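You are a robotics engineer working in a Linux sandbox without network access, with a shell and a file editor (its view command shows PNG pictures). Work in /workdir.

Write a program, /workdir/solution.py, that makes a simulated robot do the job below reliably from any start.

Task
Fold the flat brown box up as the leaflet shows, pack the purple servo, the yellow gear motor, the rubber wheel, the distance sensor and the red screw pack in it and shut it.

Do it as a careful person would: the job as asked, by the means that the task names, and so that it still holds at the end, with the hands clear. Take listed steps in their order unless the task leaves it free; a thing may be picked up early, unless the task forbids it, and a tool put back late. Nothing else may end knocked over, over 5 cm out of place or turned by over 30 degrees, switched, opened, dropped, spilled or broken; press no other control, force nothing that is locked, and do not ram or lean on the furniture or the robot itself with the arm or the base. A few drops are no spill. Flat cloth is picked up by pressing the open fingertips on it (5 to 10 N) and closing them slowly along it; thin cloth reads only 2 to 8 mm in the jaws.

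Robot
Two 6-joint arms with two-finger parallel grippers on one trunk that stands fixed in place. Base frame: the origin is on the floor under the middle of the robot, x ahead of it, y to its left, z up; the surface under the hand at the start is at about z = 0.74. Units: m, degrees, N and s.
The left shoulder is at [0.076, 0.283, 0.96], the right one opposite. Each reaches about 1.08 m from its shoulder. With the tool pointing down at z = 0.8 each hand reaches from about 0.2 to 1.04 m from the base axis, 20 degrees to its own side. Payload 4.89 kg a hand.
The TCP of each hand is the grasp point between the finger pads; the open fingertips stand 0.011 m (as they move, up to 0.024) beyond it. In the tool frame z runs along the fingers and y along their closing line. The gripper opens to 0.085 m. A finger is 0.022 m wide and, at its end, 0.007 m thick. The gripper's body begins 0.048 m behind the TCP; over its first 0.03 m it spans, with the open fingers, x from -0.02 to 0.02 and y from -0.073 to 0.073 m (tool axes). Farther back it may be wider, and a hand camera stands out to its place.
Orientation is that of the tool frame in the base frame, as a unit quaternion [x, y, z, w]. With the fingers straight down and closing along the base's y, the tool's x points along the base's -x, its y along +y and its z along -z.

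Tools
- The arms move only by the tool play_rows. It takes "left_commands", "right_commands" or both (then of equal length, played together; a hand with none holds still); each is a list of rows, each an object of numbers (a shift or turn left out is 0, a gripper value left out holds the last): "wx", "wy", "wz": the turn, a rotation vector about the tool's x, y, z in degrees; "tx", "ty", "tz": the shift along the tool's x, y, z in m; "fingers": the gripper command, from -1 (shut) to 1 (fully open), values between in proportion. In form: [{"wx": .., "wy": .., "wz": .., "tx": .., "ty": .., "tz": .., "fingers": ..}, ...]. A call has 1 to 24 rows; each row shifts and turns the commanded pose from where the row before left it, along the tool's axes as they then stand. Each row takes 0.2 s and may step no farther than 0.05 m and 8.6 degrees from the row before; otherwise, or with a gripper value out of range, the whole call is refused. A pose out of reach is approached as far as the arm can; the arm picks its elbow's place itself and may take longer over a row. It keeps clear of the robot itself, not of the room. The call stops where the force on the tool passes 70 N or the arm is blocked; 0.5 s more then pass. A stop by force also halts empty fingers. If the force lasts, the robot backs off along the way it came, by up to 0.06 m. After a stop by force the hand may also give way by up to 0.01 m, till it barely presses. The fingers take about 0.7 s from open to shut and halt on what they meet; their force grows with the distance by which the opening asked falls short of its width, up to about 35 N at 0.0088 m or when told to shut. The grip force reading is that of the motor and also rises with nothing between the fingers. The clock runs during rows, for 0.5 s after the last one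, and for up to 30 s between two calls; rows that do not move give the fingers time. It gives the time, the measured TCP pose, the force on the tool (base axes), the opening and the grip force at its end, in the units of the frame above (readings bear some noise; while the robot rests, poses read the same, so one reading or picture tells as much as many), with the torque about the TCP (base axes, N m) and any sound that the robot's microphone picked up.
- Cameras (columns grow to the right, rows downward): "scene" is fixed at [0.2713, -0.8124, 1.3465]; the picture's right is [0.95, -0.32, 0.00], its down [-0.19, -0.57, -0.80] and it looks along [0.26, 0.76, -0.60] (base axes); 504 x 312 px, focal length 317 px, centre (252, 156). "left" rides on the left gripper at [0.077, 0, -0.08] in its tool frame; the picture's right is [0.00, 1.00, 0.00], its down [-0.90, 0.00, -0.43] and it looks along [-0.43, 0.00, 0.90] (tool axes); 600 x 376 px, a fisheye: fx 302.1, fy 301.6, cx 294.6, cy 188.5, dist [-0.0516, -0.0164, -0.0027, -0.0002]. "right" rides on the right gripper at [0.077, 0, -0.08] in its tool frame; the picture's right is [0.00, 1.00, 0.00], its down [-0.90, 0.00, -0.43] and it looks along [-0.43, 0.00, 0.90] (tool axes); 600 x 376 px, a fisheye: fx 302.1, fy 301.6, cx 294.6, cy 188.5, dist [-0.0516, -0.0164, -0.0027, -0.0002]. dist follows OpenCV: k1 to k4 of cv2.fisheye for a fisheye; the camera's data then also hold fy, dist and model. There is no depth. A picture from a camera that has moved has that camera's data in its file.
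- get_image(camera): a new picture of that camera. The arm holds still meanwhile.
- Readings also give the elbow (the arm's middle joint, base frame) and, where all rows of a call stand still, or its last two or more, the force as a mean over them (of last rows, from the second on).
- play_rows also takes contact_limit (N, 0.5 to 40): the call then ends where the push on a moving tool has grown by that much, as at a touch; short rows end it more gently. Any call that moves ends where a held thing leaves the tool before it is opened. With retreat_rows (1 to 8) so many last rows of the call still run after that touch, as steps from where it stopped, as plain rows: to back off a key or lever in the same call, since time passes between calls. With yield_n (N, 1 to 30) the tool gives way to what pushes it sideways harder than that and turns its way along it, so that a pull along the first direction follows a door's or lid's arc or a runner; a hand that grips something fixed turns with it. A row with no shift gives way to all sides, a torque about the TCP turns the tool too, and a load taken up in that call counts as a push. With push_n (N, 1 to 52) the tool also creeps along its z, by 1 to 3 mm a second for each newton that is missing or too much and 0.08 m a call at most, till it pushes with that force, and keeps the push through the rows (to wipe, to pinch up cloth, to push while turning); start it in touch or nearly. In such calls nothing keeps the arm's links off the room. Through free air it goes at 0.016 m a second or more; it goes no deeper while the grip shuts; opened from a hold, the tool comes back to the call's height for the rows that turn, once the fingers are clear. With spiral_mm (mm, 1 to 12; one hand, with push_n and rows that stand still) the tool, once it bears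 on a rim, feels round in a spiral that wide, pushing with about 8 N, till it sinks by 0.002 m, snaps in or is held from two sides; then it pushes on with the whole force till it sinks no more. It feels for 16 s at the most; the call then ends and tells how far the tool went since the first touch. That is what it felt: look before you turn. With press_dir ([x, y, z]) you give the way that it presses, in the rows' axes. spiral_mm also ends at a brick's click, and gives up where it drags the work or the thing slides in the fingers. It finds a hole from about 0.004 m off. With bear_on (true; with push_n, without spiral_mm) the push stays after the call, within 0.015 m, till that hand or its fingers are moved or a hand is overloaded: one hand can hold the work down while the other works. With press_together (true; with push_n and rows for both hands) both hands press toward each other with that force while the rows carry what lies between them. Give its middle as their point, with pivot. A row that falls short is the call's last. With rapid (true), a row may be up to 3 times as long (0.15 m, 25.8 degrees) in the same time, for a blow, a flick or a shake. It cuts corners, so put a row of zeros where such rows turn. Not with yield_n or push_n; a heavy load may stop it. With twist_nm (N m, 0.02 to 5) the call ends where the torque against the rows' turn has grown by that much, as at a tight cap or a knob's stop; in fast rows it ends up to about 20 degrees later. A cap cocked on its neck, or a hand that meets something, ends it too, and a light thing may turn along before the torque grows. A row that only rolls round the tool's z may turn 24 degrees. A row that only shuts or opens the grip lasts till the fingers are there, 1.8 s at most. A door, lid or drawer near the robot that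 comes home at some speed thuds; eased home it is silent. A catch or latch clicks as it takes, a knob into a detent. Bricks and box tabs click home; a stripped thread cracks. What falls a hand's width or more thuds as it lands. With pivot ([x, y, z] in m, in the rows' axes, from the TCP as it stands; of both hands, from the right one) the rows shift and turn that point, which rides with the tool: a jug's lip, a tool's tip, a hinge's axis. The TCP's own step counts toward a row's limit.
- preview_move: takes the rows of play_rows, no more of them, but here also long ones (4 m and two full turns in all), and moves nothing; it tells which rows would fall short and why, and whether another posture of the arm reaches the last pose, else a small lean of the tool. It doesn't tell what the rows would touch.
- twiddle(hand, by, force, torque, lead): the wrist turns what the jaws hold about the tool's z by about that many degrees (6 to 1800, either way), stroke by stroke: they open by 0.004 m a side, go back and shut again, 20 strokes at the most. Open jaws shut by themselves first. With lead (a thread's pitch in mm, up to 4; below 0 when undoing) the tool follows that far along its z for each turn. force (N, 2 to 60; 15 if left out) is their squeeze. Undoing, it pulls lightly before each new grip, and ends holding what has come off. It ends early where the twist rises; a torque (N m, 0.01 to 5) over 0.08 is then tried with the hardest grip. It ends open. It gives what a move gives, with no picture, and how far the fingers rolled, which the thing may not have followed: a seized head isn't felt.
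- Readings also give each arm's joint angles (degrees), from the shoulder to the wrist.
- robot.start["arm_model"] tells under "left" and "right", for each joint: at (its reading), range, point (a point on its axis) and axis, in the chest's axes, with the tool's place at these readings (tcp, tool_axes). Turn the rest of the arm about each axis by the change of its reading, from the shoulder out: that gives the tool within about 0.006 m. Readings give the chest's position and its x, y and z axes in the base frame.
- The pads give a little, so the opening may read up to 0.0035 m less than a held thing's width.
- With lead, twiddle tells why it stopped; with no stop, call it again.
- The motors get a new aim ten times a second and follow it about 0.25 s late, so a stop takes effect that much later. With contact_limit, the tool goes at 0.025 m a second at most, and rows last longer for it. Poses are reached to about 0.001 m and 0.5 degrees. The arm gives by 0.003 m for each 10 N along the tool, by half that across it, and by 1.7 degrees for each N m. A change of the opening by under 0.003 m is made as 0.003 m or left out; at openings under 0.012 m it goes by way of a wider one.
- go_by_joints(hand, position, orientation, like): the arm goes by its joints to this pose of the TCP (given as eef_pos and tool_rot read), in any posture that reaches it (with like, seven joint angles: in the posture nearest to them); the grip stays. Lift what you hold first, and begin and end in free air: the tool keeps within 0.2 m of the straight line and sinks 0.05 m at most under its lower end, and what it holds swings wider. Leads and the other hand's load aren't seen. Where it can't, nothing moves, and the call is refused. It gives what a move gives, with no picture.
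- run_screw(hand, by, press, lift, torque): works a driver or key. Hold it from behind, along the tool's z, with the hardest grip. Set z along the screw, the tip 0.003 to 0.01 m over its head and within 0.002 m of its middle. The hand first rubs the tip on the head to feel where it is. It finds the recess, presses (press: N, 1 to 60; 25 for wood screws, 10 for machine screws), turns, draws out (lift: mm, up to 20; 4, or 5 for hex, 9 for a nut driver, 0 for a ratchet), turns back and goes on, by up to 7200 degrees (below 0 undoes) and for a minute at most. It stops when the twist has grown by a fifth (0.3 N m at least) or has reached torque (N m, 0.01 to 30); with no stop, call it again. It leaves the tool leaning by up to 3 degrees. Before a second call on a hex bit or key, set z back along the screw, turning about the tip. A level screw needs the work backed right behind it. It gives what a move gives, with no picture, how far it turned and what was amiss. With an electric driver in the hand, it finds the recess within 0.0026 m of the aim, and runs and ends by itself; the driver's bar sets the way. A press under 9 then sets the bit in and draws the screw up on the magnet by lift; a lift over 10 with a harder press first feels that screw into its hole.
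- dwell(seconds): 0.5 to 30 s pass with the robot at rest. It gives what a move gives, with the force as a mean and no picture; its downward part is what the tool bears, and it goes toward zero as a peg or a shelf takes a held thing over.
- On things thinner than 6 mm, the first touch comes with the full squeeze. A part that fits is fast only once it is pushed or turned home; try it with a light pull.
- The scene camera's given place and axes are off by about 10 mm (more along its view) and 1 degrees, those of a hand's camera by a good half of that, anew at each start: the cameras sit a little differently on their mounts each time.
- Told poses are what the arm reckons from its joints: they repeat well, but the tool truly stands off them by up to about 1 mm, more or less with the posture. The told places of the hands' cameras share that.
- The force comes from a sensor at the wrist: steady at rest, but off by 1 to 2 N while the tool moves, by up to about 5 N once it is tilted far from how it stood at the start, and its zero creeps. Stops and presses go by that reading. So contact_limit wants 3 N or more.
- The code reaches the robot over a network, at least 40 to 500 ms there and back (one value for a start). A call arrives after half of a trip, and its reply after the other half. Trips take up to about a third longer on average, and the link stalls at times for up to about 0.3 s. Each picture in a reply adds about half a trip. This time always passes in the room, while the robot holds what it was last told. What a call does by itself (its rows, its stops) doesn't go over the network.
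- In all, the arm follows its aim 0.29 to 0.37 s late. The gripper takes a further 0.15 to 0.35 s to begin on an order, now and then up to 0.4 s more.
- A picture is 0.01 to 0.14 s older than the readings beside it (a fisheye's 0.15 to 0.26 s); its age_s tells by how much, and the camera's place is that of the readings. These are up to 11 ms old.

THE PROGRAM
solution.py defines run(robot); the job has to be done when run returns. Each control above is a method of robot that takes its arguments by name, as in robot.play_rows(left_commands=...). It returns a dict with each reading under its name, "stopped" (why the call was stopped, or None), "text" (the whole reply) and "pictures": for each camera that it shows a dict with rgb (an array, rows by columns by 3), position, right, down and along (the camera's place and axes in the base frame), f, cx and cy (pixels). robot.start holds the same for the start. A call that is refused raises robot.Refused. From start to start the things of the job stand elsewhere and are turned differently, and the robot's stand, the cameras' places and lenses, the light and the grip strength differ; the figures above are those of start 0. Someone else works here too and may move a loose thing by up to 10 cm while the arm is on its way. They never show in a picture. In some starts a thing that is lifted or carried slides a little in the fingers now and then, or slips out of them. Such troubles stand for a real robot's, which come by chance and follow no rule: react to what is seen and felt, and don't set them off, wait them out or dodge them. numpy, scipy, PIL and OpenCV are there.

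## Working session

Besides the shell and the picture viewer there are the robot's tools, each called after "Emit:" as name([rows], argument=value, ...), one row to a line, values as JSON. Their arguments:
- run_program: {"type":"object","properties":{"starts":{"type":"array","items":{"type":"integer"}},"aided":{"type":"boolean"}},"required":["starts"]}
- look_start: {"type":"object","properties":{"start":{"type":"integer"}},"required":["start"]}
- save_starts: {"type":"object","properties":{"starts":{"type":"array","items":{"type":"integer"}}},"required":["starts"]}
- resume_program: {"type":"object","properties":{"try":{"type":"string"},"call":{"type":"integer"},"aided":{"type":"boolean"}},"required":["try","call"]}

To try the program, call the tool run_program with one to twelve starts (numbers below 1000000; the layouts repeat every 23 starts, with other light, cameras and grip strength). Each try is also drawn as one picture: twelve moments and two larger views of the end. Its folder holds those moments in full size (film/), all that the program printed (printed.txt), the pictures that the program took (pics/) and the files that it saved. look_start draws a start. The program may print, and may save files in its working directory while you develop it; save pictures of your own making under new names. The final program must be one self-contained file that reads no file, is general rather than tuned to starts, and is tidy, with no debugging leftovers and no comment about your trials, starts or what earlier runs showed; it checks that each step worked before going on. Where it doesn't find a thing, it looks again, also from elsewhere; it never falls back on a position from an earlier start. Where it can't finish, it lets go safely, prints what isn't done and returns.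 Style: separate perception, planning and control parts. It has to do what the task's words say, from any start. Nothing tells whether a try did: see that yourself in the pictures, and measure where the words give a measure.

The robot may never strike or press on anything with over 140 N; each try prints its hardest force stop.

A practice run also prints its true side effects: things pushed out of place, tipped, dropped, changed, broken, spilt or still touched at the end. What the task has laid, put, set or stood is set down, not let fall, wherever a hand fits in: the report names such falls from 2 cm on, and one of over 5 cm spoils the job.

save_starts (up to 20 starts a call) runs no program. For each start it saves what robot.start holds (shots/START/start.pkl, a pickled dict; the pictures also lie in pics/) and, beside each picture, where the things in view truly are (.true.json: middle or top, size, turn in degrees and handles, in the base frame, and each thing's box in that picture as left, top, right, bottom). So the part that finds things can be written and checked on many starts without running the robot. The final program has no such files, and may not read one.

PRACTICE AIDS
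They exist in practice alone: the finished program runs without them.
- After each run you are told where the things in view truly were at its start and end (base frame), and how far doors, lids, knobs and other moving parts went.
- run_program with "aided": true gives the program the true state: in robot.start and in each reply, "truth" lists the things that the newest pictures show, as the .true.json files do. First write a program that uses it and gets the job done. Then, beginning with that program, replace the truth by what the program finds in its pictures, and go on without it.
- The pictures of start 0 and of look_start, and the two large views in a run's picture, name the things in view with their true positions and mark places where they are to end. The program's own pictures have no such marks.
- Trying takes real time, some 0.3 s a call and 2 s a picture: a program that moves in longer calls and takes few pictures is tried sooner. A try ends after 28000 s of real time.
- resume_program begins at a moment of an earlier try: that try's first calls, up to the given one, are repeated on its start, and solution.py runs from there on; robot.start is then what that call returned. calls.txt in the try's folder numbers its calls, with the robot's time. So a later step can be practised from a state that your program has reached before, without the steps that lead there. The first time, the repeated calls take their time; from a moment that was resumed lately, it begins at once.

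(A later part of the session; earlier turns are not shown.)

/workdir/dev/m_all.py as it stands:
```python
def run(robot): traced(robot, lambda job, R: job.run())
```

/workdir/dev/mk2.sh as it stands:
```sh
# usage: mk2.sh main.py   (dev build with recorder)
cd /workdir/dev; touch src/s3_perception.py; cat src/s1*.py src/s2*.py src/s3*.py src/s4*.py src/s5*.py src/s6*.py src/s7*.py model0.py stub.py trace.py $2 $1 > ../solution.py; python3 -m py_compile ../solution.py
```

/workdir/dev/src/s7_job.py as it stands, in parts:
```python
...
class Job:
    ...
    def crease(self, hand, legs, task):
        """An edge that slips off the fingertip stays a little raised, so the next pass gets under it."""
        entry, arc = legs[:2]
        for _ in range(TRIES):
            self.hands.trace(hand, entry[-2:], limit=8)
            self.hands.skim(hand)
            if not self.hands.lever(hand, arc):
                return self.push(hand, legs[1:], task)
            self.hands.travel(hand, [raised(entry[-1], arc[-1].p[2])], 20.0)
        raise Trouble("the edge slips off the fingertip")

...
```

```bash
cd /workdir/dev && cat src/s3_perception.py
```

```text
# ------------------------------------------------------ perception: pictures

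CAMERAS = ("scene", *HANDS)
# A rig holds how each camera truly sits (shift and turn, in its told axes), and the inverse covariance of that.
Rig = namedtuple("Rig", "mounts certainty")
TOLD_RIG = Rig(np.zeros((3, 6)), np.diag(np.array([7, 7, 14, 0.7, 0.7, 0.7] + 2 * [4, 4, 8, 0.4, 0.4, 0.4])**-2))
FIELD = 59.0        # how far off its axis a lens still sees
POSE_ERROR = 0.7    # how far an arm may stand off its told pose


def between(value, low, high):
    return (value > low) & (value < high)


def dot(a, b):
    return np.sum(a * b, -1)


def sample(image, pixels, interpolation=cv2.INTER_LINEAR):
    """An image's values at an array of pixel positions; zero outside it."""
    flat = np.float32(pixels).reshape(-1, 2)
    grid = np.resize(flat, (len(flat) // 1000 + 1, 1000, 2))
    values = cv2.remap(image, grid, None, interpolation).reshape(-1, *image.shape[2:])
    return values[:len(flat)].reshape(*pixels.shape[:-1], *image.shape[2:])


def faces(name):
    """A panel's outline on either face of the card."""
    return np.stack([rim(name) - CARD / 2 * Z, rim(name) + CARD / 2 * Z])


class View:
    """One picture with its camera; spheres stand for the robot's body, which hides things in it."""

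    def __init__(self, picture, camera, rig, centres, radii):
        self.lens, self.camera = picture, CAMERAS.index(camera)
        self.focal = np.array([picture["f"], picture.get("fy", picture["f"])])
        self.middle = np.array([picture["cx"], picture["cy"]])
        self.mount(rig.mounts)
        self.clear = self.past(centres, radii)
        rgb = np.float32(picture["rgb"])
        seen = rgb[self.clear] if self.clear.mean() > 0.1 else rgb.reshape(-1, 3)
        white = np.median(seen[seen[:, 2] >= np.percentile(seen[:, 2], 88)], axis=0)
        self.rgb = rgb / np.maximum(white, 40)

    def mount(self, mounts, error=0.0):
        told = np.column_stack([self.lens[axis] for axis in ("right", "down", "along")])
        shift, twist = mounts[self.camera].reshape(2, 3)
        self.eye = np.array(self.lens["position"]) * 1000 + told @ shift + error
        self.axes = told @ cv2.Rodrigues(np.radians(twist))[0]

    def spread(self, angle):
        """How far from the picture's middle, in focal lengths, a ray at an angle to the axis lands."""
        angle = np.minimum(angle, 1.4)
        return angle * np.polyval([*self.lens["dist"][::-1], 1], angle**2) if "dist" in self.lens else np.tan(angle)

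    def project(self, points):
        local = (points - self.eye) @ self.axes
        radius = np.maximum(np.hypot(local[..., :1], local[..., 1:2]), 1e-6)
        return self.middle + self.focal * local[..., :2] * self.spread(np.arctan2(radius, local[..., 2:])) / radius

    def rays(self, pixels):
        offset, angles = (pixels - self.middle) / self.focal, np.linspace(0, 1.3, 400)
        angle = np.interp(length(offset), self.spread(angles), angles)[..., None]
        return np.concatenate([unit(offset) * np.sin(angle), np.cos(angle)], -1) @ self.axes.T

    def grain(self, points):
        """The size of a pixel at each point."""
        return length(points - self.eye) / self.focal[0]

    def past(self, centres, radii):
        """Which pixels look past all spheres."""
        height, width = self.lens["rgb"].shape[:2]
        pixels = np.stack(np.meshgrid(np.arange(1.5, width, 4), np.arange(1.5, height, 4)), -1)
        rays, toward = self.rays(pixels), centres - self.eye
        hidden = (rays @ toward.T > np.sqrt(np.maximum(length(toward)**2 - radii**2, 0))).any(-1)
        hidden |= rays @ self.axes[:, 2] < cos(FIELD)
        return cv2.resize(np.uint8(hidden), (width, height), interpolation=cv2.INTER_NEAREST) == 0

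    def evidence(self):
        """1 where the picture shows brown card, -1 where it shows something pale, 0 where it cannot tell."""
        red, green, blue = cv2.split(cv2.GaussianBlur(self.rgb, (0, 0), 0.8))
        warmth, hue = (red - blue) / (red + blue + 0.02), (green - blue) / np.maximum(red - blue, 0.01)
        card = between(warmth, 0.15, 0.6) & between(hue, 0.4, 0.8) & (red > 0.12)
        pale = between(warmth, -0.12, 0.1) & (green > 0.3)
        return (np.float32(card) - pale) * self.clear

    def ridges(self):
        """How plainly an edge runs through each pixel on card, as a vector at twice the angle of its normal."""
        down, right = np.gradient(cv2.GaussianBlur(np.log(self.rgb[..., 1] + 0.08), (0, 0), 0.7))
        tensor = cv2.GaussianBlur(cv2.merge([right**2 - down**2, 2 * right * down, right**2 + down**2]), (0, 0), 1.3)
        on_card = cv2.dilate(np.uint8(self.evidence > 0), np.ones((5, 5))) * self.clear
        return tensor[..., :2] * (on_card / (tensor[..., 2] + 0.05**2))[..., None]

    def drawing(self, box, names=PANELS):
        """Where the named panels would cover the picture, and where their edges would run."""
        canvas = np.zeros(self.clear.shape, np.uint8)
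        polygons = [np.int32(16 * face) for name in names for face in self.project(box.points(name, faces(name)))]
        for polygon in polygons:
            cv2.fillPoly(canvas, [polygon], 1, shift=4)
        return canvas, cv2.polylines(0 * canvas, polygons, True, 1, 4, shift=4)

    def silhouette(self, box):
        """The model's points on the box's silhouette, their panels, and their outward normals in the picture."""
        uncovered, found = 1 - self.drawing(box)[0], []
        for name, side in itertools.product(PANELS, (1, -1)):
            points = box.points(name, faces(name))
            pixels = self.project(points)
            normal = unit((self.project(box.points(name, faces(name)[0] + tangents(name))) - pixels[0])[:, ::-1] * (side, -side))
            outer = np.argmax(dot(pixels, normal), 0), np.arange(len(normal))
            free = sample(uncovered, pixels[outer] + 3 * normal, cv2.INTER_NEAREST) > 0
            found.append((points[outer][free], np.full(free.sum(), name), normal[free]))
        return [np.concatenate(column) for column in zip(*found)]

    def edges(self, box, reach):
        """Those silhouette points that have card meeting the table within reach, with how many pixels off."""
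        points, panels, normals = self.silhouette(box)
        steps = np.arange(-32, 32.1, 0.5)
        lines = self.project(points)[:, None] + steps[:, None] * normals[:, None]
        kinds = sample(self.evidence, lines)
        drop = -gaussian_filter1d(sample(self.rgb[..., 0] - self.rgb[..., 2], lines), 1.6, order=1)
        peaks = ((np.abs(steps) < np.minimum(1.5 + reach / self.grain(points), 29)[:, None])
                 & (np.roll(kinds, 5, 1) > 0.5) & (np.roll(kinds, -6, 1) < -0.5)
                 & (drop >= np.roll(drop, 1, 1)) & (drop > np.roll(drop, -1, 1)))
        rows = np.flatnonzero(peaks.any(1))
        best = np.argmax(np.where(peaks, drop, -1), 1)[rows]
        low, top, high = (drop[rows, best + k] for k in (-1, 0, 1))
        return points[rows], panels[rows], normals[rows], steps[best] + 0.25 * (high - low) / (2 * top - low - high)


# ------------------------------------------------------- perception: the box

# The creases that are searched together, parents first.
CREASES = [("far side",), ("near side",), ("front wall", "wall top"), ("inner wall",), ("back wall", "lid"), ("flap",),
           *((name,) for name in PANELS if name.endswith(("ear", "wing")))]
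Fit = namedtuple("Fit", "box rig matched")
WIDE_FIT = (30, 20, 12, 8, 5, 4, 3, 3)


def best_frame(views, points, signs, frame, stages):
    """Searches round a frame, in ever finer stages (reach, step, swing, its step), for points to lie on card."""
    for reach, step, swing, swing_step in stages:
        offsets = np.arange(-reach, reach + 0.1, step)
        shifts = np.array(list(itertools.product(offsets, offsets, [0])))
        found = []
        for angle in np.arange(-swing, swing + 0.1, swing_step):
            placed = frame.point(points @ turn(Z, angle).T + shifts[:, None])
            score = sum(sample(view.evidence, view.project(placed)) @ signs for view in views)
            score -= 1e-3 * (length(shifts) + 3 * abs(angle))
            found.append((score.max(), frame.moved(*shifts[np.argmax(score), :2], angle)))
        score, frame = max(found, key=lambda candidate: candidate[0])
    return score, frame


def search_box(box, views, stages, spacing=30):
    points = box.frame.local(np.concatenate([box.points(name, spots(name, spacing)) for name in PANELS]))
    return Box(best_frame(views, points, np.ones(len(points)), box.frame, stages)[1], box.angles)


def agreement(box, views):
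    return sum(np.sum(view.evidence * view.drawing(box)[0]) for view in views)


def fit_box(start, views, rig, reaches, leeway):
    """Fits the box's frame and the rig to the edges seen; creases and the arms' poses may give a little."""
    creases = [name for name, angle in start.angles.items() if abs(angle) > 3]
    spread = np.array([leeway, leeway, leeway / 3] + [3.0] * len(creases) + [POSE_ERROR] * 3 * len(views))
    prior = block_diag(rig.certainty, np.diag(spread**-2))
    x, box = np.zeros(len(prior)), start
    mounts, shift, folds, errors = np.split(x, [18, 21, 21 + len(creases)])
    for view in views:
        view.mount(rig.mounts)
    for reach in reaches:
        certainty, pull, matched = prior.copy(), -prior @ x, 0
        for k, view in enumerate(views):
            points, panels, normals, miss = view.edges(box, reach)
            slope = np.stack([dot(view.project(points + axis) - view.project(points), normals) for axis in (X, Y, Z)], -1)

            def torque(pivot):
                return np.radians(np.cross(points - pivot, slope))

            effect = np.zeros((len(points), len(x)))
            effect[:, 6 * view.camera:][:, :6] = -np.hstack([slope @ view.axes, torque(view.eye) @ view.axes])
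            effect[:, 18:21] = np.column_stack([slope @ start.frame.R[:, :2], torque(box.frame.origin) @ Z])
            for j, name in enumerate(creases):
                hinge, axis = box.hinge(name)
                effect[:, 21 + j] = torque(hinge) @ axis * np.isin(panels, family(name))
            effect[:, 21 + len(creases) + 3 * k:][:, :3] = -slope
            noise = np.hypot(0.6, 0.6 / view.grain(points))
            weight = 1 / (noise**2 + (miss / max(reach / 4, 1))**2)
            certainty += effect.T * weight @ effect
            pull += effect.T * weight @ miss
            matched += np.sum(np.abs(miss) < noise)
        x += np.linalg.solve(certainty, pull)
        box = Box(start.frame.moved(*shift), {**start.angles, **{n: start.angles[n] + by for n, by in zip(creases, folds)}})
        for view, error in zip(views, errors.reshape(-1, 3)):
            view.mount(rig.mounts + mounts.reshape(3, 6), error)
    learnt = Rig(rig.mounts + mounts.reshape(3, 6), np.linalg.inv(np.linalg.inv(certainty)[:18, :18]))
    return Fit(Box(box.frame, start.angles), learnt, matched)


def search_blank(views):
    """The flat blank anywhere on the table; it covers much the same ground either way round, so both are fitted."""
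    stages = [(480, 40, 180, 15), (40, 10, 15, 5), (9, 3, 4, 1)]
    frame = search_box(Box(Frame(600, -100, 0)), views, stages).frame
    fits = [fit_box(Box(start), views, TOLD_RIG, WIDE_FIT, 50) for start in (frame, frame.moved(0, -150, 180))]
    return max(fits, key=lambda fit: fit.matched)


def crease_scores(view, box, trials, moving):
    """For each trial, how well the moving panels explain card and edges that the other panels do not."""
    covered, lines = view.drawing(box, [name for name in PANELS if name not in moving])
    evidence, ridges = view.evidence * (1 - covered), view.ridges * (1 - lines)[..., None]
    score = 0
    for name in moving:
        pixels, ahead = (view.project(trials.points(name, rim(name) + by)) for by in (0, tangents(name)))
        x, y = np.moveaxis(unit(ahead - pixels), -1, 0)
        on_edge = dot(sample(ridges, pixels), np.stack([y * y - x * x, -2 * x * y], -1))
        points = trials.points(name, spots(name, 11))
        area = np.abs(dot(unit(points - view.eye), trials.placed[name].R[:, None, :, 2])) * (11 / view.grain(points))**2
        score += dot(on_edge, np.minimum(length(ahead - pixels), 1)) + dot(sample(evidence, view.project(points)), area) / 150
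    return score


def fit_creases(box, views, names, likely):
    """Tries all angles of a crease, or of two in a row; those near the likely ones have a head start."""
    ranges = [np.arange(-60 if "ear" in name else 0, 115, 3.0) for name in names]
    for _ in range(2):
        grid = np.array(list(itertools.product(*ranges)))
        score = np.max([lead / (1 + (length(grid - [angles[n] for n in names]) / 8)**2) for lead, angles in likely], 0)
        score += sum(crease_scores(view, box, box.folded(dict(zip(names, grid.T))), family(names[0])) for view in views)
        best = grid[np.argmax(score)]
        ranges = [angle + np.arange(-7 if angle else 0, 8) for angle in best]
    return box.folded(dict(zip(names, best)))


def track_box(last, views, rig, expected):
    """Fits the box where it was and where it may have been moved to; creases that were worked on are read anew."""
    guess = last.folded(expected)
    moved = search_box(guess, views, [(120, 20, 30, 10), (15, 5, 6, 2)])
    starts = [guess, moved] if agreement(moved, views) > 1.05 * agreement(guess, views) else [guess]
    fits = []
    for box in starts:
        for reaches in ((18, 12, 8, 5), (5, 3)):
            box = fit_box(box, views, rig, reaches, 20).box
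            for names in CREASES:
                if set(names) & {name for parent in expected for name in family(parent)}:
                    box = fit_creases(box, views, names, [(5, last.angles), (6, guess.angles)])
        if last.frame.apart(box.frame, 150) < 8:
            box = Box(last.frame, box.angles)
        fit = fit_box(box, views, rig, (8, 4, 3, 3), 4)
        fits.append((agreement(fit.box, views) * (1 if fits else 1.03), fit))
    return max(fits, key=lambda candidate: candidate[0])[1]


# ------------------------------------- perception: the leaflet and the parts

LEAFLET = Block(np.array([0, -29, 132.5]), turn(X, 63), np.array([210, 148.5, 2]))
# Places on the leaflet's face that lie in its brown drawings, and places between them.
DRAWN = ([(u + by, v) for u, v in ((-149, -93), (-24, -93), (128, -97), (-150, -7), (-50, -2), (-145, 75), (-45, 85),
                                   (50, 87), (148, 87)) for by in (-18, 0, 18)]
         + [(u, v) for u in (-24, 128) for v in (-75, -115)] + [(u, v) for u in (45, 142) for v in (-15, 10)])
PLAIN = ([(u, v) for u in (-150, -50, 50, 150) for v in (42, -48, -140)] + [(u, v) for u in (-98, 0, 100) for v in (0, 110)]
         + [(u, v) for u in (-90, 50, 75, 185) for v in (-70, -120)] + [(u, v) for u in (-200, 200) for v in (-60, 0, 50)]
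         + [(u, 120) for u in (-150, 50, 150)])


def slab(*ranges):
    return np.array(list(itertools.product(*ranges)), float)


def drum(x, radius, *heights):
    return np.array([x * X + radius * heading(angle) + z * Z for angle in range(0, 360, 20) for z in heights])


# Each part's hue, the spread of that, its least saturation and value, and its convex pieces from the lowest up.
OTHER, TINTED, DARK = range(3)
Look = namedtuple("Look", "hue spread saturation value pieces")
LOOKS = {
    "purple servo": Look(266, 22, 0.22, 0.1, [
        (TINTED, slab((-20, 20), (-21, 15), (0, 20))), (TINTED, slab((-27, 27), (4, 6.5), (0, 20)))]),
    "yellow gear motor": Look(49, 9, 0.4, 0.2, [
        (DARK, slab((27, 32.5), (-9, 9), (2, 17))), (OTHER, slab((14, 27), (-10, 10), (2, 17))),
        (TINTED, slab((4, 14), (-9.5, 9.5), (1, 18))), (TINTED, slab((-32.5, 4), (-11, 11), (0, 19)))]),
    "rubber wheel": Look(19, 9, 0.35, 0.36, [(DARK, drum(0, 20.5, 0, 18)), (TINTED, drum(0, 16, 18))]),
    "distance sensor": Look(226, 16, 0.24, 0.1, [
        (TINTED, slab((-23, 23), (-11, 11), (0, 2))),
        *((OTHER, drum(x, 8, 2, 18)) for x in (-13, 13)), *((DARK, drum(x, 6, 18)) for x in (-13, 13))]),
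    "red screw pack": Look(0, 13, 0.3, 0.2, [
        (TINTED, slab((-26, 26), (-17, 17), (0, 18))), (OTHER, slab((-20, 20), (-11, 11), (18,)))]),
}


def search_leaflet(views, near):
    """The leaflet's board, if its drawings are seen."""
    points = LEAFLET.centre + np.array(DRAWN + PLAIN) @ LEAFLET.R[:, :2].T
    signs = np.concatenate([np.full(len(DRAWN), 0.5 / len(DRAWN)), np.full(len(PLAIN), -0.5 / len(PLAIN))])
    score, frame = best_frame(views, points, 100 * signs, near, [(500, 20, 180, 10), (20, 5, 10, 2)])
    return [Block(frame.point(LEAFLET.centre), frame.R @ LEAFLET.R, LEAFLET.half)] if score > 60 else []


def colour_maps(view, look):
    """For each kind of piece, how much each pixel speaks for it (1) or against it (-1)."""
    hue, saturation, value = cv2.split(cv2.cvtColor(view.rgb, cv2.COLOR_RGB2HSV))
    tinted = np.minimum.reduce([3 * (1 - np.abs(wrap(hue - look.hue)) / look.spread),
                                3 * (saturation / look.saturation - 1), (value - look.value) / 0.04])
    dark = np.minimum((0.4 - value) / 0.1, (0.09 - saturation * value) / 0.03)
    return np.clip(cv2.merge([0 * value, tinted, dark]), -1, 1) * view.clear[..., None]


class Patch:
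    """A part's colour in one picture, round the place on the table that it points to."""

    def __init__(self, view, maps, place):
        self.view, self.place, self.grain = view, place, view.grain(place)
        self.corner = view.project(place) - 60 * self.grain**-1
        self.maps = cv2.warpAffine(maps, np.column_stack([np.eye(2), -self.corner]) * 1.5 * self.grain, (180, 180))
        self.tinted = np.maximum(self.maps[..., TINTED], 0).sum()
        slant = length(place - view.eye) / (view.eye - place)[2]
        self.doubt = self.grain * slant + 20 * np.mean(self.maps[45:-45, 45:-45, TINTED] == 0)

    def likeness(self, look, frame):
        """How much of the part's drawing is borne out, and how much there is of it."""
        canvas = np.zeros((180, 180), np.uint8)
        for kind, corners in look.pieces:
            pixels = (self.view.project(frame.point(corners)) - self.corner) * 1.5 * self.grain
            cv2.fillConvexPoly(canvas, cv2.convexHull(np.int32(16 * pixels)), kind, shift=4)
        return np.array([sum(self.maps[..., kind][canvas == kind].sum() for kind in (TINTED, DARK)),
                         max(np.count_nonzero(canvas), self.tinted, 1)]) / self.grain


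def patches(view, look, box):
    maps = colour_maps(view, look)
    mask = np.uint8(maps[..., TINTED] > 0.7)
    labels = cv2.connectedComponents(cv2.dilate(mask, np.ones((7, 7))))[1] * mask
    for label in np.flatnonzero(np.bincount(labels.ravel()) > 12)[1:]:
        pixels = np.argwhere(labels == label)[:, ::-1]
        ray = view.rays(pixels.mean(0))
        place = view.eye + ray * (TABLE + 10 - view.eye[2]) / min(ray[2], -0.01)
        if length(place - box.frame.origin) < 600 and 60 < len(pixels) * view.grain(place)**2 < 4000:
            yield Patch(view, maps, place)


def climb(score, frame, steps):
    """Shifts and turns a frame, by ever smaller steps, as long as its score grows."""
    best = score(frame)
    for step in steps:
        while True:
            near = [frame.moved(*(sign * step * axis * (1, 1, 3))) for axis in (X, Y, Z) for sign in (1, -1)]
            scores = [score(candidate) for candidate in near]
            if max(scores) <= best:
                break
            best, frame = max(scores), near[np.argmax(scores)]
    return best, frame


def search_part(name, views, box):
    """The part's frame, from the places where its colour is seen; None if it looks right at none of them."""
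    look = LOOKS[name]
    found = sorted((patch for view in views for patch in patches(view, look, box)), key=lambda patch: patch.doubt)
    middle = np.concatenate([corners for kind, corners in look.pieces if kind == TINTED]).mean(0)[:2]
    best = (0.25, None)
    while found:
        place = found[0].place
        group = [patch for patch in found if length(patch.place - place) < 35][:3]
        found = [patch for patch in found if length(patch.place - place) >= 35]
        height = CARD if np.abs(box.frame.local(place)[:2]).max() < 75 else 0.0

        def score(frame):
            return sum(patch.likeness(look, frame) for patch in group)[0]

        frame = max((climb(score, Frame(*place[:2], angle, height).moved(*-middle, 0), [4, 2, 1, 0.5])
                     for angle in range(0, 360, 45)), key=lambda end: end[0])[1]
        if is_round(name):
            frame = frame.moved(0, 0, -frame.angle)
        borne, drawn = sum(patch.likeness(look, frame) for patch in group)
        best = max(best, (borne / drawn, frame), key=lambda candidate: candidate[0])
    return best[1]


# ------------------------------------------- perception: keeping up the scene

BEFORE_OWN_CAMERA = np.concatenate([np.zeros(len(RADIUS) - len(HAND_SPHERES), bool), HAND_SPHERES[:, 2] < 100])


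class Eyes:
    """Takes pictures and keeps the scene up to date with them."""

    def __init__(self, robot, arms, hands, scene):
        self.robot, self.arms, self.hands, self.scene = robot, arms, hands, scene
        self.rig = TOLD_RIG
        self.expected = {}

    def views(self, cameras):
        centres = np.array([self.arms[hand].body(*self.hands.pose(hand), self.hands.gap(hand))[0] for hand in HANDS])
        views = []
        for camera in cameras:
            own = np.array([[hand == camera] for hand in HANDS])
            shown, radii = ~own | BEFORE_OWN_CAMERA, RADIUS + np.where(own, 2, 10)
            picture = self.robot.get_image(camera=camera)["pictures"][camera]
            views.append(View(picture, camera, self.rig, centres[shown], radii[shown]))
        return views

    def find_all(self, views):
        """Looks for the flat blank, the leaflet and the parts; tells whether all were found."""
        fit = search_blank(views)
        if fit.matched < 150:
            return False
        self.calibrate(views, fit.box)
        self.scene.obstacles = search_leaflet(views, fit.box.frame.moved(200, 0, 0))
        return self.find_parts(views) == set(PARTS) and bool(self.scene.obstacles)

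    def calibrate(self, views, blank):
        """Learns from the flat blank how the cameras sit."""
        self.scene.box, self.rig, _ = fit_box(blank, views, TOLD_RIG, WIDE_FIT, 50)

    def expect(self, angles):
        """Names the creases that are to be read at the next look, with their likely angles."""
        self.expected = angles

    def find_box(self, views):
        """Tells how far the box is from where it was."""
        before = self.scene.box
        self.scene.box, self.rig, _ = track_box(before, views, self.rig, self.expected)
        self.expected = {}
        for view in views:
            view.mount(self.rig.mounts)
        return before.frame.apart(self.scene.box.frame, 200)

    def watch_box(self):
        return self.find_box(self.views(CAMERAS))

    def find_parts(self, views, names=PARTS):
        """Tells which parts have a known place; those in the box keep theirs while its walls hide them."""
        for name in names:
            frame = search_part(name, views, self.scene.box)
            if frame:
                self.scene.parts[name] = frame
            elif not self.scene.is_packed(name):
                self.scene.parts.pop(name, None)
        return set(self.scene.parts)

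    def watch_part(self, name, hand):
        self.scene.parts.pop(name, None)
        return name in self.find_parts(self.views([hand]), [name])
```

```bash
cd /workdir/dev && cat trace.py; wc -l model0.py stub.py; export OMP_NUM_THREADS=1; sh mk2.sh m_all.py; wc -l ../solution.py; ls ../runs | tail -5
```

```text
# dev: recording and logging
import pickle, time, traceback
LOUD = True
np.set_printoptions(suppress=True, linewidth=200, precision=1)
def f0(v): return ','.join(f'{u:.0f}' for u in v)
def f1(v): return ','.join(f'{u:.1f}' for u in v)
def ab(n): return ''.join(w[0] for w in n.split())
class Recorder:
    def __init__(s, robot): s.r = robot; s.start = {'arm_model': ARM_MODEL, **robot.start}; s.Refused = robot.Refused; s.n = 0; s.log = []; s.label = ''; s.states = {}; s.T = {}; s.t = 0; s.job = None
    def play_rows(s, **kw):
        s.n += 1; r = s.r.play_rows(**kw); s.t = r['t']
        h = 'left' if 'left_commands' in kw else 'right'; b = s.job.scene.box
        F = b.frame if b else Frame(0, 0, 0); x = [l[:260] for l in r['text'].split('\n') if not l.startswith(('t:', 'left', 'right', 'chest', 'stops so', 'truth'))]
        line = f"  {s.n} {h[0]} {len(kw[h + '_commands'])}r{'P' if 'push_n' in kw else ''} {f1(F.local(tip_pose(r, h).p))} F {f0(np.array(r[h + '_force']) @ F.R)} g{r[h + '_finger_gap'] * 1000:.1f} {' '.join(x)}"
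        s.lines.append(line)
        if r["stopped"]: print(line[:60], r["stopped"][:70])
        return r
    def get_image(s, camera):
        s.n += 1; r = s.r.get_image(camera=camera); [t.update(seen=s.n) for t in r.get('truth', [])]; s.T.update({t['name']: t for t in r.get('truth', [])})
        s.log.append(dict(n=s.n, camera=camera, label=s.label, poses={h: tuple(s.job.hands.pose(h)) for h in HANDS}, gaps={h: s.job.hands.gap(h) for h in HANDS}, reply={**r, 'pictures': {c: {k: v for k, v in p.items() if k != 'rgb'} for c, p in r['pictures'].items()}}))
        return r
    def note(s, text, loud=True):
        s.lines.append(text)
        if loud: print(text)
def wrap_method(cls, name, after):
    old = getattr(cls, name)
    def new(self, *a, **k):
        r = old(self, *a, **k); after(self, r, *a, **k); return r
    setattr(cls, name, new)
def instrument(R):
    def plan(job, r, task, shunned=None):
        R.label = ab(list(task.outcome)[-1]); h, st, aid = r; e = aid.legs[0][0]
        R.note(f" plan {R.label} {h[0]} at {f0(st.legs[0][0].p)} z{f1(st.legs[0][0].R[:, 2])} aid {f0(e.p[:2])} z{f1(e.R[:, 2])}", False)
    wrap_method(Job, 'plan', plan)
    def check(job, ok, task, slack):
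        b = job.scene.box; A = truth_angles(R.T); R.states[R.n] = snapshot(job)
        R.note(f"#{R.n} {R.t:.0f}s {'' if ok else 'BAD '}" + ' '.join(f"{ab(n)}={b.angles[n]:.0f}" + (f"/{A[n]:.0f}" if n in A else '') for n in task.outcome) + berr(job, R), LOUD or not ok)
    wrap_method(Job, 'check', check)
    def survey(job, r):
        s = job.scene; R.states[R.n] = snapshot(job); t = R.T.get('box leaflet')
        R.note(f"#{R.n} {R.t:.0f}s @{f0(s.box.frame.origin[:2])},{wrap(s.box.frame.angle):.0f}{berr(job, R)} leaf " + (f0(s.obstacles[0].centre - (leaflet_block(truth_part(t)).centre if t else 0)) if s.obstacles else 'NONE') + ('' if t else ' notruth') + ' ' + ' '.join(n.split()[-1][:3] + ' ' + ('NONE' if n not in s.parts else f0(perr(n, s.parts[n], R.T[n])) if n in R.T else '') for n in PARTS))
    wrap_method(Job, 'survey', survey)
    wrap_method(Eyes, 'find_all', lambda e, ok, v: ok or R.note(f'#{R.n} not all: box {bool(e.scene.box)} leaf {len(e.scene.obstacles)} parts {len(e.scene.parts)}'))
    def find_box(e, d, v):
        F = truth_frame(R.T); bad = F and F.apart(e.scene.box.frame, 150) > 5
        R.note(f'#{R.n} box moved {d:.0f}{berr(R.job, R)}', d > 12 or bool(bad))
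    wrap_method(Eyes, 'find_box', find_box)
    def watch_part(e, ok, n, h):
        E = perr(n, e.scene.parts[n], R.T[n]) if ok and n in R.T else [0]
        R.note(f'#{R.n} see {n} ' + (f1(E) if ok else 'NONE'), not ok or np.abs(E).max() > 5)
    wrap_method(Eyes, 'watch_part', watch_part)
    wrap_method(Job, 'drag', lambda job, r, hand, st, shift: R.note(f"#{R.n} drag {hand} {shift}"))
    def place(job, r, name, hand, grasp, slot):
        F = truth_frame(R.T) or job.scene.box.frame; t = R.T.get(name); R.states[R.n] = snapshot(job)
        R.note(f"#{R.n} {R.t:.0f}s {name.split()[-1]} {hand[0]} " + (f"off {f0(F.local(np.array(t['centre']) * 1000)[:2] - slot[:2])} z{t['foot_top_z'][0] * 1000 - TABLE:.0f} yaw {wrap(t['yaw'] - F.angle - slot[2]):.0f} tilt {t['tilt']}" if t else f0(F.local(job.scene.parts[name].origin)[:2] - slot[:2])), LOUD)
    wrap_method(Job, 'place', place)
    wrap_method(Hands, 'lever', lambda H, sl, *a: sl and R.note(f'#{R.n} slip'))
    old = Trouble.__init__
    Trouble.__init__ = lambda s, *a: (old(s, *a), R.note(f"#{R.n} TROUBLE {a[0]}"))[0]
def traced(robot, main):
    R = Recorder(robot); R.lines = []; instrument(R); R.job = job = Job(R); t0 = time.time()
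    try: main(job, R)
    except Exception: print(traceback.format_exc()[-900:])
    finally:
        print(f'calls {R.n} sim {R.t:.0f}s real {time.time() - t0:.0f}s cpu {time.process_time():.0f}s')
        open('log.txt', 'w').write('\n'.join(R.lines)); pickle.dump(R.log, open('rec.pkl', 'wb')); pickle.dump(R.states, open('states.pkl', 'wb'))
def snapshot(job):
    s = job.scene; fr = lambda F: (*F.origin[:2], F.angle, F.origin[2] - TABLE)
    return dict(frame=fr(s.box.frame), angles=dict(s.box.angles), parts={n: fr(F) for n, F in s.parts.items()}, obstacles=[tuple(b) for b in s.obstacles], table=s.table, rig=tuple(job.eyes.rig))
def restore(job, d):
    s = job.scene; s.box = Box(Frame(*d['frame']), d['angles']); s.parts = {n: Frame(*f) for n, f in d['parts'].items()}; s.obstacles = [Block(*b) for b in d['obstacles']]; s.table = d['table']; job.eyes.rig = Rig(*d['rig'])
def perr(n, F, t):
    G = truth_part(t); a = wrap(F.angle - G.angle); return [*G.local(F.origin)[:2], 0 if 'wheel' in n else (a + 90) % 180 - 90 if n[0] in 'dr' else a]
def berr(job, R):
    F = truth_frame(R.T); b = job.scene.box
    return f" e{f1([*F.local(b.frame.origin)[:2], wrap(b.frame.angle - F.angle)])}" if F else ''
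def show(job, R, h, tag='', keys=None, cam='scene'):
    R.get_image(camera=cam); A = truth_angles(R.T); F = job.scene.box.frame
    print(tag, f1(F.local(job.hands.pose(h).p)), 'F', f0(job.hands.force(h) @ F.R), f"g{job.hands.gap(h):.1f}/{job.hands.reading[h + '_grasp_force']:.0f}N", *[f'{ab(n)}={v:.0f}' for n, v in A.items() if not keys or ab(n) in keys.split()])
   1 model0.py
  27 stub.py
  28 total
1825 ../solution.py
057_start156
058_start156
059_start156
060_start156
061_start156
```

```bash
cd /workdir/dev && export OMP_NUM_THREADS=1 && cat ed.py && sed -i 's/self.hands.trace(hand, entry\[-2:\], limit=8)/self.hands.trace(hand, entry, limit=8)/' src/s7_job.py && sed -i 's/^LOUD = True/LOUD = False/' trace.py && sh mk2.sh m_all.py; nproc
```

```text
def sub(p, pairs):
    s=open(p).read()
    for a,b in pairs:
        assert s.count(a) >= 1, (p, a)
        s=s.replace(a,b)
    open(p,'w').write(s)
def cut(p, start, end, new):
    s=open(p).read(); i=s.index(start); j=s.index(end, i) if end else len(s)
    open(p,'w').write(s[:i]+new+s[j:])
S1,S2,S3,S4,S5,S6,S7=['/workdir/dev/src/'+n for n in ('s1_geometry.py','s2_arm.py','s3_perception.py','s4_strokes.py','s5_planner.py','s6_control.py','s7_job.py')]
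1
```

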